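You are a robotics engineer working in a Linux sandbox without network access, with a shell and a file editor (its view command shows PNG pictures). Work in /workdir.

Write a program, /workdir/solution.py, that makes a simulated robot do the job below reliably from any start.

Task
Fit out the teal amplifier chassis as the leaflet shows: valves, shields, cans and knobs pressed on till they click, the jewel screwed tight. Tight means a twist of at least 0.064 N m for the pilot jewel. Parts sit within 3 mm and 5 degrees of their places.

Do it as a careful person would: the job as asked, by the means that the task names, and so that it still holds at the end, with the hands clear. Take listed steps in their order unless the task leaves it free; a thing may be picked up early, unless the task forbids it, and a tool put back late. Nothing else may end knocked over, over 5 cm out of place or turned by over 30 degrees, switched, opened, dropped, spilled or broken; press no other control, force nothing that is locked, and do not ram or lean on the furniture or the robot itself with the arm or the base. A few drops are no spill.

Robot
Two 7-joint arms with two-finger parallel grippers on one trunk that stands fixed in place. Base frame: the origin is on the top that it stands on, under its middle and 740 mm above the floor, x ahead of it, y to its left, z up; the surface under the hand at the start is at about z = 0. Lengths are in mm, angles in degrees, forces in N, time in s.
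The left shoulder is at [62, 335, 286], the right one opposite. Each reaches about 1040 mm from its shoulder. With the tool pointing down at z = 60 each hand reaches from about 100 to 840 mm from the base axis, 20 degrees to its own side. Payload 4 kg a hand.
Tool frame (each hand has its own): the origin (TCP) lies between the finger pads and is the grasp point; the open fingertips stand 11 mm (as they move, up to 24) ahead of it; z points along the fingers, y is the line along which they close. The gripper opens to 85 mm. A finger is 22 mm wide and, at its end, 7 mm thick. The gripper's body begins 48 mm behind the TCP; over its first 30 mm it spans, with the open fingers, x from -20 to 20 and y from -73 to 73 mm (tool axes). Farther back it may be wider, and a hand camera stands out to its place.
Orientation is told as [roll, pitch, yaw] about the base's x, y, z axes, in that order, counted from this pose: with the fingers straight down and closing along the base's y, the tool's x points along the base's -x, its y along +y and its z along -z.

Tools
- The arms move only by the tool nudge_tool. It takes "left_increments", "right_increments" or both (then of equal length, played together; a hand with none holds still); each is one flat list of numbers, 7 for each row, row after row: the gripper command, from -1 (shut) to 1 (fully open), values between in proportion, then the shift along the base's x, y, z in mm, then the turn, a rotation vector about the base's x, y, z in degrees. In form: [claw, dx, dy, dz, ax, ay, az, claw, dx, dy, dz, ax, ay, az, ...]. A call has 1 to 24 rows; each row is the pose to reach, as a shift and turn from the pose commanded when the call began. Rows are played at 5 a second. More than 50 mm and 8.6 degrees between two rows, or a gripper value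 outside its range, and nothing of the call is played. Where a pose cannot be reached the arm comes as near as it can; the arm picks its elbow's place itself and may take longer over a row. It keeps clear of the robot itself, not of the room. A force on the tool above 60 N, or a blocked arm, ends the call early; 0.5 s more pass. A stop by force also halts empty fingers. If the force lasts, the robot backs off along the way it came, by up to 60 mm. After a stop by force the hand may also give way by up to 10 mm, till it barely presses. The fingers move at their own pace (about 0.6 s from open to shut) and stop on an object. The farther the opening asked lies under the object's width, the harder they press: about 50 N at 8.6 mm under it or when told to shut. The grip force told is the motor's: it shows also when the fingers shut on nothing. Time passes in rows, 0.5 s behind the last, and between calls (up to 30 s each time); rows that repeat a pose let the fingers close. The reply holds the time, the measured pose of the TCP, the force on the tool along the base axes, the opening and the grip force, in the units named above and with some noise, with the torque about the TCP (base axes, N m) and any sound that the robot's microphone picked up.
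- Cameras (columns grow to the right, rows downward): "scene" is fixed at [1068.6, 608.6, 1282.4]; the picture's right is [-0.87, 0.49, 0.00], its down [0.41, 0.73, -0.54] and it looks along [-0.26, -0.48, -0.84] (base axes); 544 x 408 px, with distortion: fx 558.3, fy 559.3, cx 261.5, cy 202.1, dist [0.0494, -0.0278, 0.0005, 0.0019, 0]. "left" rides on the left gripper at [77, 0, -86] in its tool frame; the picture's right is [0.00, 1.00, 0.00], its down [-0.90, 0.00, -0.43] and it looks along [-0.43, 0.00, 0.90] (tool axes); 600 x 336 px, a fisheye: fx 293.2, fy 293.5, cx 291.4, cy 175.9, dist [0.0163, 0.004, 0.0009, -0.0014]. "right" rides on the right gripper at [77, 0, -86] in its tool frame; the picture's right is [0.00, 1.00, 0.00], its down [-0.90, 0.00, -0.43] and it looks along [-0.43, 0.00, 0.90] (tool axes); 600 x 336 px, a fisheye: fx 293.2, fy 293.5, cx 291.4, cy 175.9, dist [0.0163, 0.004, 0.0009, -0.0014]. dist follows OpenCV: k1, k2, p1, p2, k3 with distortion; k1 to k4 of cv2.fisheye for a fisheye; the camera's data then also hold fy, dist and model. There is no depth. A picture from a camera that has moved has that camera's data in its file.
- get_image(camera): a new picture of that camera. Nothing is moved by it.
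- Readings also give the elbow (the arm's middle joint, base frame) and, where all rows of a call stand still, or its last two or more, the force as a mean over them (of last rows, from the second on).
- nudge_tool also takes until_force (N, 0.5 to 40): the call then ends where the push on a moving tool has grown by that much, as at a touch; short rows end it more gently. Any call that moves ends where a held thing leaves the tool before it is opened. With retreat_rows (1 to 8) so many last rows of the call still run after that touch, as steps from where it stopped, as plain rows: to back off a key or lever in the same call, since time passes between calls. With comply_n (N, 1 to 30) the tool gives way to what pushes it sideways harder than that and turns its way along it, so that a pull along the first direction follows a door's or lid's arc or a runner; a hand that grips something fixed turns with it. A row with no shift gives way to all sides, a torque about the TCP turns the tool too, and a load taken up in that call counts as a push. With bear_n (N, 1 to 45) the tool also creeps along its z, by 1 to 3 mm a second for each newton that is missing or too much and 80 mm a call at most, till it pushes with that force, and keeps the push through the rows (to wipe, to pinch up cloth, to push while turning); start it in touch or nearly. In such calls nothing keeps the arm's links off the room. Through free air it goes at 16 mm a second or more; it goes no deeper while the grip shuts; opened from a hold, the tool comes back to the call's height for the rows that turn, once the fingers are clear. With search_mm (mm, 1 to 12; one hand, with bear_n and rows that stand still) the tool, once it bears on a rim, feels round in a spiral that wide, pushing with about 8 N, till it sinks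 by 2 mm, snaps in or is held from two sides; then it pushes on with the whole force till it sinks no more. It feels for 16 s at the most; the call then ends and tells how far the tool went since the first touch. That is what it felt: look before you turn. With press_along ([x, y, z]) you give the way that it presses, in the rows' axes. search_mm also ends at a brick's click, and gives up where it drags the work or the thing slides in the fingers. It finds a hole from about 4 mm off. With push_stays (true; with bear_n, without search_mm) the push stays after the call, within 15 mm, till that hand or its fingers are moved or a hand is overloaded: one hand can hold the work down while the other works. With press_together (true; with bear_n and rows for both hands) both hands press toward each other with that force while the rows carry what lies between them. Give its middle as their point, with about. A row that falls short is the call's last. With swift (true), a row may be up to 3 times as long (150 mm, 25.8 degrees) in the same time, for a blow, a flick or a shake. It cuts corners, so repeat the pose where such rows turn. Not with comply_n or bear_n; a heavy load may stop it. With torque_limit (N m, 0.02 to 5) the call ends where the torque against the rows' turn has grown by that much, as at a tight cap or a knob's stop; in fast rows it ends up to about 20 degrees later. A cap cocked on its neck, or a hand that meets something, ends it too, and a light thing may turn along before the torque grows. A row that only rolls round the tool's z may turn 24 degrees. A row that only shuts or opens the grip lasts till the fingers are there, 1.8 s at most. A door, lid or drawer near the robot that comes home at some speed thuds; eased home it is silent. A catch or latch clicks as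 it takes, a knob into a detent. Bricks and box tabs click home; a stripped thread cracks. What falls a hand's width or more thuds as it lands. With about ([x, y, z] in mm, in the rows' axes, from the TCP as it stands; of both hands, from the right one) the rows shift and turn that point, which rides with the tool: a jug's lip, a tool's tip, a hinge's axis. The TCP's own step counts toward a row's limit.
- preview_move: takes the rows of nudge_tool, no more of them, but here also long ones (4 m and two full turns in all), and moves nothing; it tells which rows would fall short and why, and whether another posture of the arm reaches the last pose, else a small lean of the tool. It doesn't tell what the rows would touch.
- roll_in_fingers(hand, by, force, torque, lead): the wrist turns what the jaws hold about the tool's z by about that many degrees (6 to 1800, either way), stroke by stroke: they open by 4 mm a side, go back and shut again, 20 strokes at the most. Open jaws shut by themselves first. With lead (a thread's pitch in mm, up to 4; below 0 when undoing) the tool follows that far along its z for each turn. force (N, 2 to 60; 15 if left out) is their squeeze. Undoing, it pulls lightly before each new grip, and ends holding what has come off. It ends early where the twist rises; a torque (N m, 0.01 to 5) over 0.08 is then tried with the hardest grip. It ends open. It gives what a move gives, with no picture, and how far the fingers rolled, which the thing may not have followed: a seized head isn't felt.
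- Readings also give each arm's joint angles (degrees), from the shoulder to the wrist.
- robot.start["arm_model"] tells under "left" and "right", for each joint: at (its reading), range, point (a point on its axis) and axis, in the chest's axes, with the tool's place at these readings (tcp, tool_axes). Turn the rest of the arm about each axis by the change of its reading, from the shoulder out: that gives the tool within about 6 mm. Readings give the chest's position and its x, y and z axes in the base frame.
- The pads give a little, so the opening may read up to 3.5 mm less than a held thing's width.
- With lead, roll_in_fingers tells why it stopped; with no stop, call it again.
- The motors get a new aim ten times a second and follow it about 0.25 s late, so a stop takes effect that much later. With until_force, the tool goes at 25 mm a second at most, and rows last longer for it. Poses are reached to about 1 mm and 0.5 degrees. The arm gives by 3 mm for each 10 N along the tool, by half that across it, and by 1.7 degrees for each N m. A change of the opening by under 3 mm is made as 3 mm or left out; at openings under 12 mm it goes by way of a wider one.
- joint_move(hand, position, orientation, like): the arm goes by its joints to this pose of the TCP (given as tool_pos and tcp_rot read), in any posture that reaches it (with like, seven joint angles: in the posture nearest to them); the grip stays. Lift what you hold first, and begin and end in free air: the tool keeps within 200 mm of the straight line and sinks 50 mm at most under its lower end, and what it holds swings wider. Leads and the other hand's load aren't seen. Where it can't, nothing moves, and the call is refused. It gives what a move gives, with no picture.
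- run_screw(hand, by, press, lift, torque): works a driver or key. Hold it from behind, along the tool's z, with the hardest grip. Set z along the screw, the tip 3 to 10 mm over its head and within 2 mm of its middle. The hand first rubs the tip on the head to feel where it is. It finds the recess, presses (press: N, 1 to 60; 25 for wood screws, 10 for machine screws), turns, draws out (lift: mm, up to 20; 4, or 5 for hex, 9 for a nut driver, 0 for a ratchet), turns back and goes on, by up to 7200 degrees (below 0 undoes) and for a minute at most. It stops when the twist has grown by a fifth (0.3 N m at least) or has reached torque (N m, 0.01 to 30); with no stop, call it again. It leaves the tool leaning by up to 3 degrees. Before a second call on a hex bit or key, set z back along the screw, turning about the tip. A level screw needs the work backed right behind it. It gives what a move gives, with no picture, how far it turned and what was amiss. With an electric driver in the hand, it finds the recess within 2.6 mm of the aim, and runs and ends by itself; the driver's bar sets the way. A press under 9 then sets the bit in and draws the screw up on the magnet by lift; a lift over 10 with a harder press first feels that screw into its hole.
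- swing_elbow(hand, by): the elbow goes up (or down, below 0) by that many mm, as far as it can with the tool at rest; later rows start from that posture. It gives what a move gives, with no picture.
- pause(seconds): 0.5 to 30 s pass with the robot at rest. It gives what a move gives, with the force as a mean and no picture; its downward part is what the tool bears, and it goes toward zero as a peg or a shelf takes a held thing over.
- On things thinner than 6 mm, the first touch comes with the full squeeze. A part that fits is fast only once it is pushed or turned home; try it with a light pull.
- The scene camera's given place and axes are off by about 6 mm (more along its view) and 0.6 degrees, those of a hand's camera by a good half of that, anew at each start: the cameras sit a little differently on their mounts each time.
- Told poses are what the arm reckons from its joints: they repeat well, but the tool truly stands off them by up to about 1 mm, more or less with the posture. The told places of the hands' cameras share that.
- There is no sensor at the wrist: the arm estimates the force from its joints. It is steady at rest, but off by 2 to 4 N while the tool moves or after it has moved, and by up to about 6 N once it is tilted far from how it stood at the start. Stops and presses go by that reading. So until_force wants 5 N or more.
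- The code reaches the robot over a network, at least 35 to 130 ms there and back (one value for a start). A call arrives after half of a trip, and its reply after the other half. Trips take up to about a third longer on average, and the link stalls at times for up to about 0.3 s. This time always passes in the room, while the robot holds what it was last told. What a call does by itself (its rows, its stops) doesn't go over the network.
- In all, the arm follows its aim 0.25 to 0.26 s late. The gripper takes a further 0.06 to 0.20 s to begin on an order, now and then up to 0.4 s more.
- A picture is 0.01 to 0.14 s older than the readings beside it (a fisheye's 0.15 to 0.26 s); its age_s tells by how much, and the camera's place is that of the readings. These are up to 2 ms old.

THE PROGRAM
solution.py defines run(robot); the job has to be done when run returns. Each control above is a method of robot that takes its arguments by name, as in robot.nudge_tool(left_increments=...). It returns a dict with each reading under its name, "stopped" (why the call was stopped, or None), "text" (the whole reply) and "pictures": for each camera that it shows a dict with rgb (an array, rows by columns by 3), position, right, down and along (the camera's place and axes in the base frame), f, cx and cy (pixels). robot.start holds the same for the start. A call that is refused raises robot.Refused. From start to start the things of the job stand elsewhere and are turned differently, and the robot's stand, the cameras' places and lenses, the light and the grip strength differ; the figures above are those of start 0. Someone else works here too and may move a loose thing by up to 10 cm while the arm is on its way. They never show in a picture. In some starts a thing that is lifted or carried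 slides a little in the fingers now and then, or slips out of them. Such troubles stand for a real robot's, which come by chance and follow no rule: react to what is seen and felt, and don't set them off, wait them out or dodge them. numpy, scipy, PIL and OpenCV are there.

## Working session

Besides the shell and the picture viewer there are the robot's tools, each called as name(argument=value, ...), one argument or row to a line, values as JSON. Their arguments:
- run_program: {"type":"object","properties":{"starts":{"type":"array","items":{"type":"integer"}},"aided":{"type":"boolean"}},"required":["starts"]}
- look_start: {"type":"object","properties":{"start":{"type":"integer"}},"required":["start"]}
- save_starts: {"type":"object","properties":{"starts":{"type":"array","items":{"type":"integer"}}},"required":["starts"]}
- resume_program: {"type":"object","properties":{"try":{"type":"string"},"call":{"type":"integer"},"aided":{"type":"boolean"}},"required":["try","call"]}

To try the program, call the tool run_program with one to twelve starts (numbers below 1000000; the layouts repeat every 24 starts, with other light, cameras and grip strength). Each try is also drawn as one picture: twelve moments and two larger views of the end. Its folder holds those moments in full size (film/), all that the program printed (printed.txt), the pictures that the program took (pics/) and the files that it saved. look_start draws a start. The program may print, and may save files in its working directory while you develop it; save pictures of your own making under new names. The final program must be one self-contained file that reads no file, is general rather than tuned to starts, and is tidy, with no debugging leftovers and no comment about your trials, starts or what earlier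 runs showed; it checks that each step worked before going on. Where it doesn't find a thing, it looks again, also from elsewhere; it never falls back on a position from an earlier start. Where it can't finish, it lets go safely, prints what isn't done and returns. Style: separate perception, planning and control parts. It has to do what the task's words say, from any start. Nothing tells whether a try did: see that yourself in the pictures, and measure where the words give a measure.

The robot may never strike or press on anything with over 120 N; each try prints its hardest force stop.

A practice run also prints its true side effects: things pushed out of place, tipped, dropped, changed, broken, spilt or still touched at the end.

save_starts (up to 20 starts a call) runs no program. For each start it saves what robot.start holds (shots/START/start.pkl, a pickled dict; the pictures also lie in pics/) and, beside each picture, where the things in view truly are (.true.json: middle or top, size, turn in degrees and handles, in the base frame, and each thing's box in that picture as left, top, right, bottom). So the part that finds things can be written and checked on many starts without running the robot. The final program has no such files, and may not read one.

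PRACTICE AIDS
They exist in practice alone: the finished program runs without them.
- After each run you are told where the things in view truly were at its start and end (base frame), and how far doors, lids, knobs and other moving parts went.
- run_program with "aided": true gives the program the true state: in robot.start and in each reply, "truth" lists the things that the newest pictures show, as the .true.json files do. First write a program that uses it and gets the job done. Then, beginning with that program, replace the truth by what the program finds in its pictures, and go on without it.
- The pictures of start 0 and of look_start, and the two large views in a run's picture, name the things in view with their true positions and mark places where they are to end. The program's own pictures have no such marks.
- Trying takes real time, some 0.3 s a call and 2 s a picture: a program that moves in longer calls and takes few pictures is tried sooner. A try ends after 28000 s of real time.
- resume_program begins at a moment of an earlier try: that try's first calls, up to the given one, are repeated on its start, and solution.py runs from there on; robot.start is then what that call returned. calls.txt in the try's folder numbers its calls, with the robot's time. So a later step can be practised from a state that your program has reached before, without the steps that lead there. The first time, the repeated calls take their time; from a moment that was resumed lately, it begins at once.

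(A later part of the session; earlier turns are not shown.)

```bash
cd /workdir; cat src/c_kinematics.py src/d1_routes.py src/d2_grasps.py src/d3_planner.py
```

```text
# ======================================================================================
# Planning
# ======================================================================================

SHOULDERS = {"left": np.array([61.0, 333.0, 286.0]), "right": np.array([61.0, -333.0, 286.0])}
UPPER_ARM, FOREARM, WRIST_TO_TCP = 421.0, 314.3, 309.5
LONGEST_REACH = 728.0


class Posture:
    """The elbow-up posture of an arm for one tool pose or many.

    `least_bend` is what is left of the wrist's bend wherever the elbow swings; at zero the wrist may turn inside out.
    """

    def __init__(self, side, poses):
        z = poses[..., :3, 2]
        self.wrist = poses[..., :3, 3] - WRIST_TO_TCP * z
        span = self.wrist - SHOULDERS[side]
        self.reach = np.linalg.norm(span, axis=-1)
        along = np.minimum((UPPER_ARM ** 2 - FOREARM ** 2 + self.reach ** 2) / (2 * self.reach), UPPER_ARM)
        level = unit(np.cross(UP, span))
        self.elbow = (SHOULDERS[side] + along[..., None] * unit(span)
                      + np.sqrt(UPPER_ARM ** 2 - along ** 2)[..., None] * np.cross(unit(span), level))
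        forearm = unit(self.wrist - self.elbow)
        hinge = unit(np.cross(forearm, z))
        back = -poses[..., :3, 1]
        self.stoop = np.degrees(np.arcsin(dot(self.elbow - SHOULDERS[side], np.cross(level, UP)) / UPPER_ARM))
        self.sense = np.sign(SHOULDERS[side][1])
        self.ahead, self.across, self.heading = span[..., 0], -self.sense * poses[..., 1, 3], heading_of(span)
        self.fold = angle_between(self.elbow - SHOULDERS[side], forearm)
        self.swing = np.degrees(np.arctan2(dot(np.cross(level, hinge), forearm), dot(level, hinge)))
        self.bend = angle_between(forearm, z)
        self.least_bend = angle_between(span, z) - angle_between(span, forearm)
        self.twist = np.degrees(np.arctan2(dot(np.cross(hinge, back), z), dot(hinge, back)))

    @property
    def joints(self):
        return np.stack([-self.sense * self.heading, self.stoop, 0 * self.stoop, self.fold, self.sense * self.swing,
                         self.bend, self.sense * self.twist], axis=-1)

    @property
    def ease(self):
        """Distance from the nearest limit, in degrees or thirds of a centimetre; below 0 is out of reach."""
        return np.min([(LONGEST_REACH - self.reach) / 3, (self.ahead - 90) / 3, (330 - self.across) / 3, self.stoop - 14,
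                       135 - self.fold, 113 - self.bend, self.least_bend - 8, 168 - abs(self.twist)], axis=0)


def hand_spheres(opening, held=None):
    """Spheres (x, y, z, radius) in the tool frame that fill the fingers, the rest of the hand and what it holds."""
    tip, half = tip_ahead(opening), opening / 2
    finger = [(x, half + y, tip - 0.5, 0.5) for x in (-10.5, 0, 10.5) for y in (0.5, 6.5)]
    finger += [(x, half + 3.5, tip - back, 3.5) for x in (-7.5, 0, 7.5) for back in (4, 11, 18, 26, 34)]
    finger += [(x, half + 9.5, tip - back, 3.5) for x in (-6, 6) for back in (11, 20, 30)]
    finger += [(x, half + 7, tip - 45, 7) for x in (-10, 10)] + [(x, half + 19, tip - 48, 7) for x in (-6, 6)]
    knuckle, rocker = np.array([half + 19, tip - 48]), np.array([50 + opening / 7.5, -66 - opening / 4])
    finger += [(x, *(knuckle + share * (rocker - knuckle)), 8 + 2 * share) for x in (-6, 6) for share in (0.25, 0.5, 0.75, 1)]
    finger += [(x, (half + 7) * (1 - share) + 13 * share, (tip - 45) * (1 - share) - 80 * share, 7)
               for x in (-12, 12) for share in (0.25, 0.5)]
    rest = [(0, y, -69, 21) for y in (-20, 0, 20)] + [(0, y, -92, 21) for y in (-26, 26)]
    rest += [(0, 0, -z, 40) for z in (128, 160, 195)] + [(0, 0, -z, 47) for z in (235, 275, 310)]
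    rest += [(-46, y, -z, 13) for y in (-9, 9) for z in (95, 116)] + [(52, 0, -118, 13)]
    rest += [(x, y, -z, 14) for y in (-6, 6) for x, z in ((73, 102), (84, 96), (80, 114), (91, 108))]
    rest += [(66, y, -157, 19) for y in (-30, 0, 30)]
    spheres = finger + [(x, -y, z, r) for x, y, z, r in finger] + [(x, y, z, r + 4) for x, y, z, r in rest]
    if held:
        radius, length = held.kind.radius, held.kind.length
        spheres += [(*centre, radius) for centre in held.at(np.linspace(0.6 * radius, length - 0.6 * radius, 7))]
    return np.array(spheres)


def is_open_above(poses, spheres, obstacles):
    """For each tool pose, whether nothing hangs over the hand, so that it can come and go straight from above."""
    return np.all([obstacles.gap(shifted(poses, UP * rise), spheres, 8) > rise / 40 for rise in range(40, 241, 40)], axis=0)


def arm_gap(side, poses, spheres, obstacles, enough=15.0):
    """For each tool pose, the least distance of the hand's spheres and of the arm from the obstacles."""
    posture = Posture(side, poses)
    gaps = [obstacles.gap(poses, spheres, enough)]
    for end, radius in ((posture.wrist, 62), (SHOULDERS[side], 78)):
        limb = posture.elbow[..., None, :] + np.arange(0, 0.81, 0.1)[:, None] * (end - posture.elbow)[..., None, :]
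        gaps.append(obstacles.distances(limb, radius, enough).min(axis=-1))
    return np.min(gaps, axis=0)


def split_turn(rotation):
    """A tool's orientation as a lean from straight down (a rotation vector) after a turn about the vertical."""
    z = rotation[:, 2]
    lean = unit(np.cross(-UP, z)) * angle_between(-UP, z)
    level = Rotation.from_rotvec(-lean, degrees=True).as_matrix() @ rotation @ TOOL_DOWN
    return lean, heading_of(level[:, 0])


def glide(start, goal, step=12.0, turn_step=2.4, extra_turns=0):
    """Poses from start (left out) to goal in a straight line, with so many whole extra turns about the vertical."""
    (lean_a, yaw_a), (lean_b, yaw_b) = split_turn(start[:3, :3]), split_turn(goal[:3, :3])
    yaw = wrap(yaw_b - yaw_a) + 360 * extra_turns
    shift = goal[:3, 3] - start[:3, 3]
    count = int(np.ceil(max(np.linalg.norm(shift) / step, np.hypot(yaw, 1.15 * np.linalg.norm(lean_b - lean_a)) / turn_step, 1)))
    share = np.arange(1, count + 1) / count
    leans = Rotation.from_rotvec(lean_a + share[:, None] * (lean_b - lean_a), degrees=True).as_matrix()
    return pose_of(start[:3, 3] + share[:, None] * shift, leans @ turn(UP, yaw_a + share * yaw) @ TOOL_DOWN)


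def within_reach(side, poses, reach=LONGEST_REACH):
    """The poses, drawn level toward the shoulder till the wrist is within some reach of it."""
    span = Posture(side, poses).wrist - SHOULDERS[side]
    level = span * (1 - UP)
    excess = np.linalg.norm(level, axis=-1) - np.sqrt(np.maximum(reach ** 2 - span[..., 2] ** 2, 0))
    return shifted(poses, -unit(level) * np.maximum(excess, 0)[..., None])


def twists_along(side, poses, twist):
    """The last joint's angle along a path that begins with it at `twist`."""
    return twist + np.cumsum(wrap(np.diff(Posture(side, poses).twist, prepend=twist)))


def legs_through(side, corners, twist):
    """Glides from corner to corner that turn the way round that the last joint allows, and that joint's angles."""
    legs, twists = [], [twist]
    for start, goal in itertools.pairwise(corners):
        turns = round(twists_along(side, glide(start, goal), twists[-1])[-1] / 360)
        legs.append(within_reach(side, glide(start, goal, extra_turns=turns)))
        twists.extend(twists_along(side, legs[-1], twists[-1]))
    return legs, np.array(twists)


def plan_route(side, start, goal, twist, spheres, obstacles):
    """Legs of a free way from start to goal, as low as may be: up, across and down. None if there is none.

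    Where the straight way across strains the arm, the route passes a point halfway with the tool upright.
    """
    ends = np.array([start, goal])
    needed = arm_gap(side, ends, spheres, obstacles) - 0.5
    enough_ease, routes = min(Posture(side, ends).ease.min(), 0) - 2, []
    for detour, rise in itertools.product((False, True), (0, 25, 50, 80, 120, 170, 230, 300)):
        corners = list(shifted(ends, UP * np.maximum(ends[:, 2, 3].min() + rise - ends[:, 2, 3], 0)[:, None]))
        if detour:
            across = np.concatenate(legs_through(side, corners, twist)[0])
            middle = across[len(across) // 2]
            corners.insert(1, within_reach(side, pose_of(middle[:3, 3], turn(UP, split_turn(middle[:3, :3])[1]) @ TOOL_DOWN), 640))
        legs, twists = legs_through(side, [start, *corners, goal], twist)
        path = np.concatenate(legs)
        away = np.linalg.norm(path[:, None, :3, 3] - ends[:, :3, 3], axis=-1)
        gaps, wanted = arm_gap(side, path, spheres, obstacles), np.minimum((needed + np.maximum(away - 40, 0) / 8).min(axis=1), 12)
        if np.all(gaps >= np.minimum(wanted, wanted / 3)):
            ease = min(Posture(side, path).ease.min(), 172 - abs(twists[1:]).max(), enough_ease)
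            routes.append((ease + min((gaps - wanted).min(), 0), legs))
            if routes[-1][0] >= enough_ease:
                break
    return max(routes, key=lambda route: route[0])[1] if routes else None


def camera_aimed(target, direction, distance, yaw):
    """The tool pose whose camera sees the target from a direction, at the middle of the picture's free part."""
    rotation = turn(UP, yaw) @ TOOL_DOWN
    sight = rotation @ CAMERA_IN_TOOL[:3, :3] @ unit([0, -0.12, 1])
    lean = unit(np.cross(sight, -direction)) * angle_between(sight, -direction)[..., None]
    rotation = Rotation.from_rotvec(lean, degrees=True).as_matrix() @ rotation
    return pose_of(target + np.asarray(distance)[..., None] * direction - rotation @ CAMERA_IN_TOOL[:3, 3], rotation)


def plan_look(side, start, target, wanted, distance, spheres, obstacles, used=()):
    """A tool pose near `start` that shows the target from about the wanted direction, and not from a used one.

    Returns the pose, the direction and the camera's distance, or None.
    """
    azimuth, slant, yaw, stretch = np.array(list(itertools.product(range(0, 360, 20), (8, 22, 36, 48), range(0, 360, 30), (1, 1.25)))).T
    directions = turn(UP, azimuth) @ turn([0, 1, 0], slant) @ UP
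    poses = camera_aimed(target, directions, distance * stretch, yaw)
    turning = np.linalg.norm(turn_vector(poses[:, :3, :3] @ start[:3, :3].T), axis=1)
    cost = angle_between(directions, wanted) + turning / 10 + 60 * (stretch - 1) + angle_between(poses[:, :3, 2], -UP) / 8
    for direction in used:
        cost += 3 * np.maximum(32 - angle_between(directions, direction), 0)
    order = np.argsort(cost)
    order = order[Posture(side, poses[order]).ease > 5]
    for batch in np.array_split(order, 8):
        ends = np.linspace(0.15, 0.9, 12)[:, None] * distance * directions[batch, None]
        free = (arm_gap(side, poses[batch], spheres, obstacles) > 13) & (obstacles.distances(target + ends, 0).min(axis=1) > -8)
        free[free] = is_open_above(poses[batch[free]], spheres, obstacles)
        if free.any():
            best = batch[np.argmax(free)]
            return poses[best], directions[best], distance * stretch[best]
    return None


ROLLS = pose_of(np.zeros(3), turn(UP, np.arange(0, 360, 15)))
HOVER = 45.0
SLIM_MARGIN, WIDE_MARGIN = 6.0, 16.0


@functools.cache
def grips_of(kind):
    """Tool poses in a part's frame that hold it across its axis, and how firm and balanced each hold is."""
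    lean, height, past = np.array(list(itertools.product(range(-165, 181, 15), np.linspace(*kind.hold, 7), (-1, 2, 5, 10)))).T
    rotations, tip = turn([0, 1, 0], lean) @ TOOL_DOWN, tip_ahead(kind.width)
    grips = pose_of(UP * (height - kind.length / 2)[:, None] - rotations[:, :, 2] * (tip - past)[:, None], rotations)
    heights = np.arange(*kind.hold) + 0.5 - kind.length / 2
    line = apply(np.linalg.inv(grips), heights[:, None] * UP)
    touched = (abs(line[..., 0]) < PAD_HALF_WIDTH - 1) & (line[..., 2] < tip - 1) & (line[..., 2] > tip - PAD_LENGTH)
    length = touched.sum(axis=1)
    offset = abs(touched @ heights) / np.maximum(length, 1)
    room = Obstacles(bodies=[Body(kind, np.zeros(3))]).gap(grips, hand_spheres(2 * kind.radius + SLIM_MARGIN))
    usable = (length >= 7) & (room > 1.5)
    return grips[usable], (4 * np.minimum(length / min(20, len(heights) - 4), 1) - offset / 12)[usable]


def end_grips_of(kind):
    """Tool poses in a part's frame that hold it by its two ends, and how firm each hold is."""
    flip, past, beside = np.array(list(itertools.product((-90, 90), (3, 5, 8), (-7, -4, 0, 4, 7)))).T
    rotations = turn([1, 0, 0], flip)
    positions = rotations[:, :, 0] * beside[:, None] - rotations[:, :, 2] * (tip_ahead(kind.length) - past)[:, None]
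    return pose_of(positions, rotations), past / 4 - abs(beside) / 5


def widest_opening(part, pose, obstacles):
    """The widest useful opening for which the hand is about as clear as it can be."""
    openings = np.minimum(part.span(pose[:3, 1]) + np.linspace(WIDE_MARGIN + 6, SLIM_MARGIN, 7), FULL_OPENING)
    gaps = np.array([obstacles.gap(pose, hand_spheres(opening), 4) for opening in openings])
    return openings[np.argmax(gaps > gaps.max() - 0.8)]


class Holds:
    """How well each arm can hold a body in its place with each of some grips, and the tool poses for that."""

    def __init__(self, body, grips, obstacles, hover=HOVER, sides=tuple(SHOULDERS), least_gap=1.2):
        self.body, self.merit, self.poses = body, {}, {}
        poses = body.frame @ ROLLS[:, None] @ grips
        lean, slant = angle_between(poses[..., :3, 2], -UP), abs(poses[..., 2, 1])
        ease = {side: np.minimum(Posture(side, poses).ease, Posture(side, shifted(poses, UP * hover)).ease) for side in sides}
        left = (lean < 68) & (slant < 0.72) & (np.max(list(ease.values()), axis=0) > 0)
        span = body.span(poses[0, 0, :3, 1])
        slim, gaps = hand_spheres(span + SLIM_MARGIN), np.zeros((2,) + lean.shape)
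        left[left] = obstacles.gap(poses[left], slim[slim[:, 3] < 1], 2) > least_gap
        gaps[0, left] = obstacles.gap(poses[left], slim, 4)
        left &= gaps[0] > least_gap
        left[left] = is_open_above(poses[left], slim[slim[:, 3] > 7], obstacles)
        wide = hand_spheres(span + WIDE_MARGIN)
        gaps[1, left] = obstacles.gap(poses[left], wide[wide[:, 3] < 4], 4)
        for side in sides:
            able = left & (ease[side] > 0)
            able[able] = arm_gap(side, poses[able], wide[-1:], obstacles, 2) > least_gap
            merit = gaps[0] / 2.5 + np.maximum(gaps[1], 0) / 4 + np.minimum(ease[side], 15) / 8 - (lean / 45) ** 2 - 5 * slant
            merit[~able] = -np.inf
            self.merit[side], self.poses[side] = merit.max(axis=0), poses[merit.argmax(axis=0), np.arange(len(grips))]

    def link(self, other, bonus=0):
        """The best way to carry the body from this place to the other's: (merit, side, grip's number)."""
        totals = {side: merit + other.merit[side] + bonus for side, merit in self.merit.items()}
        return max((total.max(), side, int(total.argmax())) for side, total in totals.items())


def tool_for(held, goal, tool):
    """The tool pose, turned as little as may be from the present one, that brings a held body to a goal."""
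    axis = tool[:3, :3] @ held.axis
    rotation = turn(np.cross(axis, goal.axis), angle_between(axis, goal.axis)) @ tool[:3, :3]
    return pose_of(goal.centre - rotation @ held.centre, rotation)


def plan_press(part, obstacles):
    """The arm and the tool pose whose fingertips rest on a standing part's top, or None."""
    leans = np.arange(-40, 41, 8)
    rotations = turn([0, 1, 0], leans) @ TOOL_DOWN
    edges = np.column_stack([-np.sign(leans) * PAD_HALF_WIDTH, 0 * leans, np.full(len(leans), tip_ahead(press_opening(part.kind)))])
    holds = Holds(part, pose_of(UP * part.kind.length / 2 - np.einsum("nij,nj->ni", rotations, edges), rotations), obstacles)
    merit, side, grip = holds.link(holds)
    return (side, holds.poses[side][grip]) if merit > -np.inf else None


def press_opening(kind):
    return 0.6 * kind.width


def plan_strokes(part, obstacles):
    """How to screw a standing part: the arm, the tool pose at the start of each stroke and the stroke's angle, or None.

    A leaning tool rolls about another axis than the part's, so its strokes are short.
    """
    spheres, options = hand_spheres(part.kind.width + 12), []
    for lean, stroke in itertools.product(range(-21, 22, 3), (90, 60, 40, 24, 12)):
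        if stroke * lean ** 2 < 5500:
            rotation = turn([0, 1, 0], lean) @ TOOL_DOWN
            grip = pose_of(part.at(2.5 + abs(lean) / 6) - part.centre - rotation[:, 2] * tip_ahead(part.kind.width), rotation)
            poses = part.frame @ ROLLS[:, None] @ grip @ pose_of(np.zeros(3), turn(UP, np.linspace(-stroke / 2, stroke / 2, 7)))
            gaps = obstacles.gap(poses, spheres[spheres[:, 3] > 4], 8).min(axis=1)
            for side in SHOULDERS:
                ease = np.minimum(Posture(side, poses).ease, Posture(side, shifted(poses, UP * 20)).ease).min(axis=1)
                merits = np.where((gaps > 2) & (ease > 0), gaps + np.minimum(ease, 10) / 3 + stroke / 15 - abs(lean), -np.inf)
                options.append((merits.max(), side, poses[merits.argmax(), 0], stroke))
    best = max(options, key=lambda option: option[0])
    return best[1:] if best[0] > -np.inf else None


class MouthSearch:
    """The dabs of a part's foot on its mount, and where to dab next. Heights are counted from the seat.

    A plug's socket draws it in from some way off, but lets it sink only a little before the catch. So a plug that
    lies low and does not click is dabbed aside once, to feel how high the rim is. A shield that is far off is nudged
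    toward the mouth by the valve inside it.
    """

    OFFSETS = np.array(list(itertools.product(np.arange(-6, 6.1, 0.25), repeat=2)))

    def __init__(self, place):
        self.place, self.dabs, self.nudges = place, [], []
        self.reach = 1.0 if place.kind is CAN else 1.6 if place.kind.plug else 0.8

    @property
    def rim(self):
        felt = max((height for _, _, height in self.dabs[-4:]), default=-np.inf)
        if self.place.kind.plug and len(self.dabs) > 1:
            return min(felt, self.place.rim + 4)
        return np.clip(felt, self.place.rim, self.place.rim + 4)

    def is_low(self, height):
        return height < self.rim - 1.8

    def is_in(self, height):
        if self.place.kind.plug:
            return len(self.dabs) > 1 and height < self.rim - 0.45 * (self.place.rim - 3)
        return height < self.rim - 0.45 * self.place.rim

    def next_spot(self, aim, sideways):
        if len(self.dabs) == 1 and self.is_low(self.dabs[0][2]):
            return aim + 4.5 * unit(sideways)
        spots, chance = aim + self.OFFSETS, (1 + np.sum(self.OFFSETS ** 2, axis=1) / 5) ** -3
        for tried, ended, height in self.dabs:
            away = np.linalg.norm(spots - np.array([tried, ended])[:, None], axis=-1) / self.reach
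            chance *= 1 + 1e4 * np.exp(-8 * away[1] ** 2) if self.is_in(height) else 1 - 0.95 * np.exp(-away.min(axis=0) ** 4)
        for tried, direction in self.nudges:
            chance *= np.where((spots - tried) @ direction > 1, 1, 0.05)
        return spots[np.argmax(chance)]


@dataclass
class Move:
    """One arm takes a part by a grasp and carries it to a goal: its seat on the chassis, or a stop on the board."""
    merit: float
    side: str
    part: Body
    grasp: np.ndarray
    goal: Body
    final: bool


def hover_for(kind):
    """How high over its seat a part is clear of what it goes on."""
    return 66.0 if kind is SHIELD else 22.0


class Planner:
    """Chooses the next move. A part that cannot go straight to its seat is first stood up, or laid down another way.

    `balked` holds the points where a grasp has failed.
    """

    GOOD_MERIT = 9.0
    COST_OF_STOP = 3.0

    def __init__(self, bench):
        self.bench, self.balked = bench, []
        self.chance = np.random.default_rng(0)

    def free_spots(self, part, near, room, count):
        """Well spaced points on the board with some room round them: the roomy ones and those near a point first."""
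        grid = apply(self.bench.board, [(x, y, BOARD_TOP) for x in range(-135, 136, 15) for y in range(-345, 346, 15)])
        free = self.bench.obstacles(part, floor=False).distances(grid + 6 * UP, 0, room + 35)
        cost = np.where(free > room, np.linalg.norm(grid - near, axis=1) / 8 - free, np.inf)
        spots = []
        while len(spots) < count and np.isfinite(cost.min()):
            spots.append(grid[np.argmin(cost)])
            cost[np.linalg.norm(grid - spots[-1], axis=1) < 60] = np.inf
        return spots

    def upright_stops(self, part, near):
        return [standing(part.kind, spot) for spot in self.free_spots(part, near, part.kind.radius + 12, 8)]

    def lying_stops(self, part, near):
        """Places to lay a part, with its foot toward each of some headings."""
        spots = self.free_spots(part, near, part.kind.length / 2 + 10, 5)
        return [lying(part.kind, spot, heading) for spot in spots for heading in (180, 120, 240, 60, 300, 0)]

    def stops_for(self, part):
        """Places to put a held part out of the way: upright, lying, or else as it hangs."""
        middle = self.bench.board[:3, 3] + (part.centre - self.bench.board[:3, 3]) * [0, 1, 0]
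        lift = abs(part.axis[2]) * part.kind.length / 2 + np.hypot(*part.axis[:2]) * part.kind.radius
        hanging = [Body(part.kind, spot + UP * lift, part.axis) for spot in self.free_spots(part, middle, part.kind.length / 2 + 10, 5)]
        return self.upright_stops(part, middle) + self.lying_stops(part, middle) + hanging

    def move_for(self, part, place, doubt=0.0):
        """The first move of the best chain that brings a part to a place, or None. Doubt varies the choice of grip."""
        obstacles, seat = self.bench.obstacles(part), self.bench.seat(place)
        grips, firmness = grips_of(part.kind)
        firmness = firmness + doubt * self.chance.standard_normal(len(grips))
        here = Holds(part, grips, obstacles)
        if max(merit.max() for merit in here.merit.values()) == -np.inf:
            return None

        def chain(start, target, outlook, cost):
            """A chain is as good as its worst move, less a cost for each stop."""
            merit, side, grip = start.link(target, firmness)
            return Move(min(merit, outlook) + merit / 50 - cost, side, part, start.poses[side][grip], target.body, cost == 0)

        targets = [(Holds(seat, grips, obstacles, hover_for(place.kind) + 10), np.inf, 0)]
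        best, near = chain(here, *targets[0]), (part.centre + seat.centre) / 2
        best.merit -= 0 if part.rests_flat else 2 * self.COST_OF_STOP
        for tier, stops in enumerate((self.upright_stops, self.lying_stops), 1):
            if best.merit > self.GOOD_MERIT - (tier - 1) * 2 * self.COST_OF_STOP:
                break
            onward = list(targets)
            for stop in stops(part, near):
                there = Holds(stop, grips, obstacles)
                outlook = max(chain(there, *target).merit for target in onward)
                if outlook > -np.inf:
                    targets.append((there, outlook, self.COST_OF_STOP + (tier - 1)))
                    best = max(best, chain(here, *targets[-1]), key=lambda move: move.merit)
                    if best.merit > self.GOOD_MERIT - tier * self.COST_OF_STOP + 1:
                        break
        return best if best.merit > -np.inf else None

    def move_aside(self, part, grips, firmness):
        """The best move that takes a part, with one of some grips, to a roomy place on the board, or None."""
        obstacles = self.bench.obstacles(part)
        here = Holds(part, grips, obstacles)
        links = [(*here.link(Holds(stop, grips, obstacles), firmness), stop) for stop in self.stops_for(part)]
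        merit, side, grip, stop = max(links, key=lambda link: link[0], default=(-np.inf, None, None, None))
        return Move(merit / 10, side, part, here.poses[side][grip], stop, False) if merit > -np.inf else None

    def move_of(self, part, place, doubt):
        """A move toward the place, or aside for a part of another kind. One that is hemmed in is taken by its ends."""
        failures = sum(np.linalg.norm(point - part.centre) < 15 for point in self.balked)
        ways = [lambda: self.move_for(part, place, doubt) if part.kind is place.kind else self.move_aside(part, *grips_of(part.kind))]
        if part.kind.length + WIDE_MARGIN < FULL_OPENING:
            ways.insert(0 if failures % 3 == 2 else 1, lambda: self.move_aside(part, *end_grips_of(part.kind)))
        return next(filter(None, (way() for way in ways)), None)

    def next_move(self, place, doubt, favoured):
        """The next move toward filling a place, or None. Parts astray on the deck come first, parts in the way last."""
        parts = [body for body in self.bench.loose if body.kind in PART_KINDS]
        wanted = [part for part in parts if part.kind is place.kind]
        astray = [part for part in parts if self.bench.is_over_deck(part.centre)]
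        in_the_way = [part for part in parts if part not in wanted
                      and any(np.linalg.norm(part.centre - other.centre) < 40 + (part.kind.length + other.kind.length) / 2
                              for other in wanted)]
        for group in (astray, wanted, in_the_way):
            if moves := [move for part in group if (move := self.move_of(part, place, doubt))]:
                return max(moves, key=lambda move: move.merit + 3 * (move.part in favoured))
        return None
```

```bash
cd /workdir; cat src/b1_camera.py src/b2_network.py src/b3_view.py src/b4_fit.py src/b5_bench.py
```

```text
# ======================================================================================
# Perception
# ======================================================================================

def small_pose(values):
    """A pose from a shift and a rotation vector."""
    return pose_of(values[:3], Rotation.from_rotvec(values[3:], degrees=True).as_matrix())


class Fisheye:
    """The lens of a hand camera; points and rays are in the camera's axes."""

    def __init__(self, picture):
        self.focal = np.array([picture["f"], picture["fy"]])
        self.middle = np.array([picture["cx"], picture["cy"]])
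        self.terms = np.append(picture["dist"][::-1], 1)

    def project(self, points):
        off_axis = np.arctan2(np.linalg.norm(points[..., :2], axis=-1), points[..., 2])
        bent = off_axis * np.polyval(self.terms, off_axis ** 2)
        return unit(points[..., :2]) * bent[..., None] * self.focal + self.middle

    def rays(self, pixels):
        flat = (pixels - self.middle) / self.focal
        off_axis = bent = np.linalg.norm(flat, axis=-1, keepdims=True)
        for _ in range(5):
            off_axis = bent / np.polyval(self.terms, off_axis ** 2)
        return np.concatenate([unit(flat) * np.sin(off_axis), np.cos(off_axis)], axis=-1)


def finger_mask(lens, mount, opening, shape, load=None):
    """The pixels that the hand's own fingers may cover, and a load between them (in the tool's frame)."""
    tip, half = tip_ahead(opening), opening / 2
    blocks = ([(x, half + y, tip - back) for x in (-12, 12) for y, back in ((-0.5, -1), (8, -1), (15, 7), (-0.5, 39), (15, 39))],
              [(x, half + y, tip - back) for x in (-15, 15) for y, back in ((-1, 36), (16, 32), (30, 42), (32, 56), (0, 56))],
              [(x, y, z) for x in (-20, 20) for y, z in ((half - 1, tip - 38), (half + 12, tip - 38), (4, -70), (30, -70))],
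              [(x, y, z) for x in (-12, 12) for y, z in ((half + 28, tip - 42), (half, tip - 50), (30, -80),
                                                         (62 + opening / 7, -62 - opening / 5))])
    if load:
        corners = np.array(list(itertools.product((-1, 1), repeat=3)))
        blocks += (apply(load.frame, corners * np.add([load.kind.radius, load.kind.radius, load.kind.length / 2], 4)),)
    mask = np.zeros(shape, np.uint8)
    for block in blocks:
        for side in (1, -1):
            corners = apply(np.linalg.inv(CAMERA_IN_TOOL @ mount), np.array(block) * [1, side, 1])
            cv2.fillConvexPoly(mask, cv2.convexHull(np.round(lens.project(corners)).astype(np.int32)), 1)
    return cv2.dilate(mask, np.ones((5, 5))) > 0


# The network is a small U-net. A layer adds to its input ("same"), halves the picture ("down") or
# doubles it ("up"), and has so many filters, each of which is used in four quarter turns.
LAYERS = (("same", 8), ("down", 12), ("same", 12), ("down", 16), ("same", 16), ("down", 20), ("same", 20), ("same", 20),
          ("up", 16), ("same", 16), ("up", 12), ("same", 12), ("up", 8), ("same", 8), ("same", 8))
CLASSES = ("background",) + KINDS + ("leaflet", "cloth")


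@functools.cache
def network_filters():
    """The filters and biases: of the first layer, of LAYERS, and of the four outputs from coarse to fine."""
    widths = [8] + [width for _, width in LAYERS]
    shapes = [(4, 4, 3, 1, 8)] + [(3, 3, a, 4, b) for a, b in itertools.pairwise(widths)]
    shapes += [(1, 1, width, 4, len(CLASSES) + 3) for width in (20, 16, 12, 8)]
    data, offset, filters = lzma.decompress(base64.b85decode("".join(WEIGHTS.split()))), 0, []
    for shape in shapes:
        numbers = np.frombuffer(data, "<f4", 1 + shape[-1], offset)
        steps = np.frombuffer(data, np.int8, int(np.prod(shape)), offset + numbers.nbytes)
        offset += numbers.nbytes + steps.nbytes
        copies = [np.rot90(np.roll(steps.reshape(shape) * numbers[0], k, 3), k) for k in range(4)]
        filters.append((np.stack(copies, axis=-1).reshape(*shape[:2], -1, 4 * shape[-1]), np.repeat(numbers[1:], 4)))
    return filters


def convolve(maps, weights, bias, stride=1):
    padded = np.pad(maps, ((1, 1), (1, 1), (0, 0)))
    rows, columns = maps.shape[:2]
    result = np.tile(bias, (rows // stride, columns // stride, 1))
    for i, j in np.ndindex(weights.shape[:2]):
        result += padded[i:i + rows:stride, j:j + columns:stride] @ weights[i, j]
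    return result


def read_out(fields):
    """Output fields, each in four quarter turns, as plain levels and, from the last two, the two parts of two arrows."""
    fields = fields.reshape(*fields.shape[:-1], -1, 4)
    arrows = (fields[..., -2:, [0, 3]] - fields[..., -2:, [2, 1]]) / 2
    return np.concatenate([fields[..., :-2, :].mean(axis=-1), arrows[..., 0, :], arrows[..., 1, :]], axis=-1)


def segment(rgb):
    """For each cell of 2 x 2 pixels: the chance of each class, the way to its thing's middle and that thing's axis."""
    filters = network_filters()
    outputs = iter(filters[-4:])
    maps, skipped, total = convolve((np.sqrt(rgb / np.float32(255)) - 0.6) * 4, *filters[0], stride=2), [], 0
    for (step, _), layer in zip(LAYERS, filters[1:]):
        active = np.maximum(maps, 0)
        if step == "same":
            maps = maps + convolve(active, *layer)
        elif step == "down":
            skipped.append(maps)
            maps = convolve(cv2.resize(active, None, fx=0.5, fy=0.5), *layer)
        else:
            total = cv2.resize(total + active @ read_out(next(outputs)[0][0, 0]), None, fx=2, fy=2)
            maps = skipped.pop() + convolve(active, *layer).repeat(2, axis=0).repeat(2, axis=1)
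    weights, bias = next(outputs)
    total += np.maximum(maps, 0) @ read_out(weights[0, 0]) + read_out(bias)
    odds = np.exp(total[..., :-5] - total[..., :-5].max(axis=-1, keepdims=True))
    return odds / odds.sum(axis=-1, keepdims=True), total[..., -4:-2] * 8, total[..., [-2, -1, -5]]


PIXELS_PER_MM = 1.5


@dataclass(eq=False)
class Camera:
    """A hand camera. The mount is its true pose in its told one."""
    mount: np.ndarray = field(default_factory=lambda: np.eye(4))


@dataclass(eq=False)
class Sighting:
    """A thing in one view: its cells by kind, the ray to its middle and its axis (short where unsure)."""
    view: "View"
    cells: np.ndarray
    local_ray: np.ndarray
    local_axis: np.ndarray

    @property
    def kind(self):
        return KINDS[int(np.argmax(self.cells))]

    @property
    def ray(self):
        return self.view.pose[:3, :3] @ self.local_ray

    @property
    def axis(self):
        return self.view.pose[:3, :3] @ self.local_axis

    def at_height(self, z):
        return self.view.eye + self.ray * (z - self.view.eye[2]) / min(self.ray[2], -0.01)


class View:
    """What the network finds in a hand camera's picture of things that lie at about some distance."""

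    def __init__(self, picture, camera, opening, distance, load=None):
        self.camera, self.lens, self.range = camera, Fisheye(picture), 1.7 * distance
        axes = np.column_stack([picture["right"], picture["down"], picture["along"]])
        self.told = pose_of(picture["position"], Rotation.from_matrix(axes).as_matrix())
        rgb = np.ascontiguousarray(picture["rgb"])
        scale = min(PIXELS_PER_MM * distance / picture["f"], 1.4)
        size = [16 * round(pixels * scale / 16) for pixels in rgb.shape[1::-1]]
        chances, to_middle, axes = segment(cv2.resize(rgb, size, interpolation=cv2.INTER_AREA if scale < 0.9 else cv2.INTER_LINEAR))
        self.cell = 2 * np.divide(rgb.shape[1::-1], size)
        hidden = finger_mask(self.lens, camera.mount, opening, rgb.shape[:2], load) | (cv2.blur(rgb, (5, 5)).max(axis=-1) < 3)
        self.clear = cv2.resize(hidden.astype(np.float32), chances.shape[1::-1], interpolation=cv2.INTER_AREA) == 0
        self.clear[[0, -1]] = self.clear[:, [0, -1]] = False
        cells = np.dstack(np.indices(self.clear.shape)[::-1])
        self.part_chance = chances[..., 1:1 + len(PART_KINDS)].sum(axis=-1)
        fixture_chance = chances[..., 1:1 + len(KINDS)].sum(axis=-1) - self.part_chance
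        self.sightings, self.outlines = [], {}
        for loose, chance, usable in ((True, self.part_chance, self.clear),
                                      (False, fixture_chance, self.clear & (self.part_chance < 0.3))):
            inside = usable & (chance > 0.5)
            self.sightings += self._group((cells + to_middle)[inside], chances[inside], axes[inside])
            self.outlines[loose] = self._trace(chance, usable, cells, cells + to_middle)
        self.percent = np.round(100 * chances).astype(np.uint8)

    @property
    def pose(self):
        return self.told @ self.camera.mount

    @property
    def eye(self):
        return self.pose[:3, 3]

    def _rays(self, cells):
        return self.lens.rays((cells + 0.5) * self.cell - 0.5)

    def _group(self, votes, chances, axes):
        """Things are where many cells agree on a middle."""
        margin = 12
        heap = np.zeros(np.add(self.clear.shape, 2 * margin), np.float32)
        np.add.at(heap, tuple(np.clip(np.round(votes[:, ::-1]).astype(int) + margin, 0, np.subtract(heap.shape, 1)).T), 1)
        heap = cv2.GaussianBlur(heap, (0, 0), 2)
        peaks = np.argwhere((heap == cv2.dilate(heap, np.ones((9, 9)))) & (heap > 0.35))[:, ::-1] - margin
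        if not len(peaks):
            return []
        distances = np.linalg.norm(votes[:, None] - peaks, axis=-1)
        sightings = []
        for k in range(len(peaks)):
            members = (distances.argmin(axis=1) == k) & (distances[:, k] < 7)
            if members.sum() >= 12:
                ray = self._rays(np.median(votes[members], axis=0))
                to_ray = turn(np.cross(UP, ray), angle_between(UP, ray))
                sightings.append(Sighting(self, chances[members, 1:1 + len(KINDS)].sum(axis=0), ray,
                                          to_ray @ axes[members].mean(axis=0)))
        return sightings

    def _trace(self, chance, usable, cells, votes):
        """Rays to where the chance passes one half, and to the middle of the thing that each point belongs to."""
        points, middles = [], []
        for a, b in itertools.permutations((slice(1, None), slice(None, -1))):
            for inner, outer in ((a, b), ((slice(None), a), (slice(None), b))):
                edge = usable[inner] & usable[outer] & (chance[inner] > 0.5) & (chance[outer] <= 0.5)
                share = (chance[inner][edge] - 0.5) / (chance[inner][edge] - chance[outer][edge])
                points.append(cells[inner][edge] + share[:, None] * (cells[outer][edge] - cells[inner][edge]))
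                middles.append(votes[inner][edge])
        return self._rays(np.concatenate(points)), self._rays(np.concatenate(middles))

    def sample(self, values, points):
        """A map's values where points appear, and whether each point is within range and in the picture's clear part."""
        local = (np.asarray(points) - self.eye) @ self.pose[:3, :3]
        cells = np.clip((self.lens.project(local) + 0.5) / self.cell, 0, np.subtract(self.clear.shape[::-1], 1)).astype(int)
        rows, columns = cells[..., 1], cells[..., 0]
        return values[rows, columns], self.clear[rows, columns] & (np.linalg.norm(local, axis=-1) < self.range)

    def chance_of(self, name):
        return self.percent[..., CLASSES.index(name)] / np.float32(100)

    def outline_near(self, body, reach, most=70):
        """Rays (camera axes) of the outline points that belong to a body and lie within reach of its outline."""
        rays, middles = self.outlines[body.kind in PART_KINDS]
        local = body.moved(np.linalg.inv(self.pose))
        rays = rays[np.linalg.norm(middles * np.linalg.norm(local.centre) - local.centre, axis=1)
                    < reach + 6 + body.kind.length / 6]
        rays = rays[abs(outline_gap(local, np.zeros(3), rays)) < reach]
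        return rays[np.linspace(0, len(rays) - 1, min(len(rays), most)).astype(int)]


def outline_gap(body, eyes, rays):
    """How far each ray passes outside a body's outline; below 0 it meets the body."""
    around = np.linspace(0, 2 * np.pi, 32, endpoint=False)
    across = unit(np.cross(rays, body.axis + 1e-6))
    lengthwise = np.cross(rays, across)
    foot = body.at(0) - eyes
    beside = dot(across, foot)[:, None] * np.cos(around) + dot(lengthwise, foot)[:, None] * np.sin(around)
    rise = (lengthwise @ body.axis)[:, None] * np.sin(around)
    girth = np.sqrt(np.maximum(1 - rise ** 2, 0))
    extents = [functools.reduce(np.maximum, (height * rise + radius * girth for height, radius in piece))
               for piece in body.kind.pieces]
    return np.min([-(beside + extent).min(axis=1) for extent in extents], axis=0)


def fit_outlines(build, spread, views, reaches=(6, 2.5)):
    """Fit the values, from zero, for which the bodies of build(values) match the outlines in the views.

    The spread tells how far each value is expected to be from zero. Returns the values and
    the number of outline points that they explain.
    """
    values, explained = np.zeros(len(spread)), 0
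    for reach in reaches:
        traced = [[view.outline_near(body, reach) for view in views] for body in build(values)]
        count = sum(len(rays) for per_view in traced for rays in per_view)

        def misfit(trial):
            bodies, poses = build(trial), [view.pose for view in views]
            gaps = [outline_gap(body, np.repeat([pose[:3, 3] for pose in poses], [len(rays) for rays in per_view], axis=0),
                                np.concatenate([rays @ pose[:3, :3].T for rays, pose in zip(per_view, poses)]))
                    for body, per_view in zip(bodies, traced)]
            gaps = np.concatenate(gaps) / (reach / 5)
            return np.concatenate([np.sign(gaps) * np.sqrt(np.log1p(gaps ** 2)) * reach / 5, trial / spread])

        if count < 8:
            return values, 0
        result = least_squares(misfit, values, x_scale=spread, ftol=1e-3, max_nfev=12)
        values, explained = result.x, int(np.sum(abs(result.fun[:count]) < 0.7))
    build(values)
    return values, explained


def fit_body(body, views, spread=(6, 6, 6, 20, 20), **options):
    """A body fitted to its outlines, and the number of points that it explains."""
    frame = frame_along(body.axis)

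    def build(values):
        return [Body(body.kind, body.centre + values[:3], unit(frame @ [*np.radians(values[3:]), 1]))]

    values, explained = fit_outlines(build, np.array(spread, float), views, **options)
    return build(values)[0], explained


def meeting_point(sightings):
    """The point nearest to the sightings' rays, and its largest distance from one of them."""
    across = np.array([np.eye(3) - np.outer(s.ray, s.ray) for s in sightings])
    eyes = np.array([s.view.eye for s in sightings])
    point = np.linalg.lstsq(across.sum(axis=0), np.einsum("nij,nj->i", across, eyes), rcond=None)[0]
    return point, np.linalg.norm(np.einsum("nij,nj->ni", across, point - eyes), axis=1).max()


def match_sightings(sightings):
    """Group the sightings of one thing from different views, the best borne out groups first."""
    eyes, rays = np.array([s.view.eye for s in sightings]), np.array([s.ray for s in sightings])
    shares = unit([s.cells for s in sightings])
    groups = []
    for i, j in itertools.combinations(range(len(sightings)), 2):
        if shares[i] @ shares[j] < 0.4 or sightings[i].view is sightings[j].view or angle_between(rays[i], rays[j]) < 10:
            continue
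        point, miss = meeting_point([sightings[i], sightings[j]])
        if miss < 5 and 0 < point[2] < 125:
            misses = np.linalg.norm(np.cross(point - eyes, rays), axis=1)
            near = [k for k in np.argsort(-misses) if misses[k] < 8 and shares[k] @ (shares[i] + shares[j]) > 0.6]
            group = list({sightings[k].view: k for k in near}.values())
            groups.append((np.sum(1 - misses[group] / 12) - max(point[2] - 35, 0) / 200, group))
    free, result = set(range(len(sightings))), []
    for _, group in sorted(groups, reverse=True):
        if len(group) > 1 and free.issuperset(group):
            free -= set(group)
            result.append([sightings[k] for k in group])
    return result


def body_from(group, views):
    """The body that a group of sightings shows; its `sureness` tells how clear it is which end is its foot."""
    kind = KINDS[int(np.argmax(sum(s.cells for s in group)))]
    centre, voted = meeting_point(group)[0], sum(s.axis for s in group)
    start = Body(kind, centre, unit(voted))
    if np.linalg.norm(voted) < 0.75 * len(group):
        trials = [start] + [Body(kind, centre, turn(UP, yaw)[:, 0]) for yaw in range(0, 180, 20)]
        start = max(trials, key=lambda trial: sum(len(view.outline_near(trial, 2.5, 1000)) for view in views))
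    body, explained = fit_body(start, views)
    if body.axis @ voted < 0:
        body, explained = fit_body(Body(kind, body.centre, -body.axis), views)
    body.sureness, body.evidence = float(body.axis @ voted), explained
    return body


def find_layout(template, views):
    """The level pose in which most of a template's bodies are sighted, and how many of them are."""
    heights = {body.kind: body.centre[2] for body in template}
    sightings = [s for view in views for s in view.sightings if s.kind in heights and s.ray[2] < -0.45]
    if len(sightings) < 2:
        return None, 0
    points = np.array([s.at_height(heights[s.kind])[:2] for s in sightings])
    own = np.array([body.centre[:2] for body in template])
    alike = np.array([[s.kind is body.kind for body in template] for s in sightings])
    best = (0, None, None)
    for yaw in range(0, 360, 2):
        origins = (points[:, None] - own @ turn(UP, yaw)[:2, :2].T)[alike]
        support = np.maximum(1 - np.sum((origins[:, None] - origins) ** 2, axis=-1) / 14 ** 2, 0)
        k = np.argmax(support.sum(axis=1))
        if support[k].sum() > best[0]:
            best = (support[k].sum(), level_pose(*np.average(origins, 0, support[k]), yaw), support[k] > 0)
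    return best[1], len(set(np.nonzero(alike)[1][best[2]]))


def fit_layout(pose, template, views, cameras=(), reaches=(8, 4, 2)):
    """Refine a template's level pose and, with it, the mounts of some cameras. Also returns the points explained."""
    mounts = [camera.mount for camera in cameras]

    def build(values):
        for k, camera in enumerate(cameras):
            camera.mount = mounts[k] @ small_pose(values[3 + 6 * k:9 + 6 * k])
        return [body.moved(pose @ level_pose(*values[:3])) for body in template]

    values, explained = fit_outlines(build, np.array([5, 5, 2] + [4, 4, 4, 0.6, 0.6, 0.6] * len(cameras)), views, reaches)
    return pose @ level_pose(*values[:3]), explained


def centred_in_hand(body, tool):
    """A body in the tool's frame, once the closing fingers have drawn it to their middle."""
    local = body.moved(np.linalg.inv(tool))
    return Body(body.kind, local.centre * [1, 0, 1], unit(local.axis * ([0, 1, 0] if abs(local.axis[1]) > 0.7 else [1, 0, 1])))


def find_held(expected, view, tool):
    """The part between the fingers in the tool's frame, where it may have slid or swung; None if it doesn't show."""
    pivot, across = expected.centre - expected.axis * (expected.axis @ (expected.centre - [0, 0, 12])), np.cross([0, 1, 0], expected.axis)

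    def build(values):
        swing = turn([0, 1, 0], values[2])
        centre = pivot + swing @ (expected.centre - pivot) + values[0] * expected.axis + values[1] * across
        return [Body(expected.kind, centre + [0, values[3], 0], swing @ expected.axis).moved(tool)]

    values, explained = fit_outlines(build, np.array([1.0, 0.4, 1.0, 0.3]), [view], (8, 4, 2))
    held = build(values)[0].moved(np.linalg.inv(tool))
    return Body(held.kind, held.centre * [1, 0, 1], held.axis, evidence=explained) if explained > 15 else None


def settle(body, views):
    """A body that nearly stands or lies on the table, the board or the deck is taken to do so exactly."""
    for level in (0, BOARD_TOP, DECK_TOP):
        spot = (*body.centre[:2], level)
        for ideal, turns in ((standing(body.kind, spot), 0.01), (lying(body.kind, spot, heading_of(body.axis)), 10)):
            if abs(ideal.centre[2] - body.centre[2]) < 2.2 and angle_between(ideal.axis, body.axis) < 3 + 500 / body.kind.length:
                fitted = fit_body(ideal, views, (3, 3, 0.01, 0.01, turns), reaches=(2.5,))[0]
                return Body(body.kind, fitted.centre, fitted.axis, body.sureness, body.evidence)
    return body


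def find_leaflet(views):
    """The box of the leaflet, which leans back from an edge on the table."""
    shares = np.array(list(itertools.product([0], *[(-1.12, -0.92, -0.4, 0, 0.4, 0.92, 1.12)] * 2)))
    signs = np.where(abs(shares).max(axis=1) < 1, 1, -1)
    lean = pose_of(np.zeros(3), turn([0, 1, 0], -LEAFLET_LEAN)) @ pose_of(UP * LEAFLET_HALF[2], np.eye(3))
    trials = np.array(list(itertools.product(range(150, 850, 40), range(-400, 401, 50), range(-80, 81, 10))), float)
    for step in (12, 4, 1.5, 0):
        poses = level_pose(*trials.T) @ lean
        points, votes = apply(poses, shares * LEAFLET_HALF), 0
        for view in views:
            chance, shown = view.sample(view.chance_of("leaflet"), points)
            votes = votes + (shown * (chance - 0.3 * (signs > 0))) @ signs
        trials = trials[np.argmax(votes)] + np.array(list(itertools.product(range(-3, 4), repeat=3))) * [step, step, step / 4]
    return [(poses[np.argmax(votes)], LEAFLET_HALF)] if votes.max() > 12 else []


def find_cloth(views):
    """Boxes, strip by strip and layer upon layer, round the space that the views show to be filled with cloth."""
    columns = np.array(list(itertools.product(range(60, 1000, 10), range(-700, 700, 10))), np.float32)
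    boxes = []
    for height in range(15, 230, 30):
        points = np.column_stack([columns, np.full(len(columns), height)])
        chances, shown = np.array([view.sample(view.chance_of("cloth"), points) for view in views]).transpose(1, 0, 2)
        columns = columns[(chances * shown).sum(axis=0) > np.maximum(0.75 * shown.sum(axis=0), 1.3)]
        for strip in np.unique(columns[:, 0] // 20):
            members = columns[columns[:, 0] // 20 == strip]
            low, high = members.min(axis=0), members.max(axis=0)
            boxes.append((pose_of((*(low + high) / 2, height), np.eye(3)), (*(high - low) / 2 + 9, 22)))
    return boxes


class Bench:
    """What is known of the workplace: the poses of chassis and board, the scenery, the loose things and the fitted parts."""

    def __init__(self):
        self.chassis = self.board = None
        self.scenery, self.loose, self.fitted = [], [], []

    @property
    def part_count(self):
        return len(self.fitted) + sum(body.kind in PART_KINDS for body in self.loose)

    def seat(self, place):
        return place.seated.moved(self.chassis)

    def is_over_deck(self, point):
        local = apply(np.linalg.inv(self.chassis), [point])[0]
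        return local[2] > DECK_TOP and np.all(abs(local[:2]) < CHASSIS_BOXES[0][1][:2])

    def landmarks(self):
        """What shows at each of the chassis' places, in its own frame."""
        return list({**MOUNTS, **{place.xy: place.seated for place in self.fitted}}.values())

    def chassis_boxes(self):
        return [(self.chassis @ pose_of(middle, np.eye(3)), half) for middle, half in CHASSIS_BOXES]

    def obstacles(self, without=None, floor=True):
        boxes = self.chassis_boxes() + self.scenery
        if floor:
            boxes += [(pose_of((0, 0, LEAD_THICKNESS - 500), np.eye(3)), (2000, 2000, 500)),
                      (shifted(self.board, UP * BOARD_HALF[2]), BOARD_HALF)]
        bodies = [body.moved(self.chassis) for body in self.landmarks()] + [ring.moved(self.board) for ring in BOARD_RINGS]
        return Obstacles(boxes, bodies + [body for body in self.loose if body is not without])

    def locate(self, views):
        """Find the chassis, the board and the scenery in views of the whole bench. False if one of the first two is missing."""
        (chassis, landmarks), (board, rings) = find_layout(self.landmarks(), views), find_layout(BOARD_RINGS, views)
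        if landmarks < 7 or rings < 4:
            return False
        self.chassis = fit_layout(chassis, self.landmarks(), views)[0]
        self.board = fit_layout(board, BOARD_RINGS, views)[0]
        self.scenery = find_leaflet(views) + find_cloth(views)
        return True

    def refit_chassis(self, view):
        """Refine the chassis' pose by a close view. False if the view shows that the chassis stands elsewhere."""
        pose, explained = fit_layout(self.chassis, self.landmarks(), [view], reaches=(8, 3, 1.5))
        bare, shown = view.sample(view.chance_of("background"), apply(pose, [body.centre for body in self.landmarks()]))
        if shown.sum() > 1 and bare[shown].mean() > 0.6:
            return False
        if explained > 50:
            self.chassis = pose
        return True

    def check_fitted(self, views):
        """Strike out the fitted parts whose mounts the views show to be bare."""
        for place in list(self.fitted):
            mouth = MOUNTS[place.xy].moved(self.chassis).at(place.mount.length)
            chances = [chance for chance, shown in (view.sample(view.chance_of(place.mount), mouth) for view in views) if shown]
            if sum(chance > 0.7 for chance in chances) >= max(2, 0.3 * len(chances)):
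                self.fitted.remove(place)

    def _backing(self, body, views):
        """For each view that shows a body's place, how well it bears the body out."""
        points = body.at(np.array([0.3, 0.5, 0.7]) * body.kind.length)
        screen, result = Obstacles(self.chassis_boxes() + self.scenery), []
        for view in views:
            chance, shown = view.sample(view.part_chance if body.kind in PART_KINDS else view.chance_of(body.kind), points)
            sight = body.centre + np.arange(15, 150, 8)[:, None] * unit(view.eye - body.centre)
            if shown[1] and screen.distances(sight, 0).min() > 0:
                result.append(chance[shown].mean())
        return result

    def update(self, views):
        """Take in the loose things that the views show, and forget those that they show to be gone. Returns the former."""
        sightings = [s for view in views for s in view.sightings
                     if s.kind in (*PART_KINDS, LEAD_PLUG) and np.linalg.norm(s.at_height(60) - view.eye) < view.range]
        taken = [body.moved(self.chassis) for body in self.landmarks() if body.kind in PART_KINDS]
        found = []
        for group in match_sightings(sightings):
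            body = settle(body_from(group, [s.view for s in group]), [s.view for s in group])
            backing = self._backing(body, views)
            rivals = [other for other in taken if (body.kind, other.kind) != (SHIELD, SMALL_VALVE)] + found
            if body.evidence > 30 and backing and np.mean(backing) > 0.55 and not any(map(body.overlaps, rivals)):
                found.append(body)
        for old in self.loose:
            for body in filter(old.overlaps, found):
                if body.kind is old.kind:
                    body.sureness += np.clip(old.sureness, 0, 0.7) * (body.axis @ old.axis)
                    body.axis, body.sureness = np.copysign(1, body.sureness) * body.axis, abs(body.sureness)
        kept = [(old, self._backing(old, views)) for old in self.loose if not any(map(old.overlaps, found))]
        self.loose = found + [old for old, backing in kept if len(backing) < 2 or max(backing) > 0.5]
        return found
```

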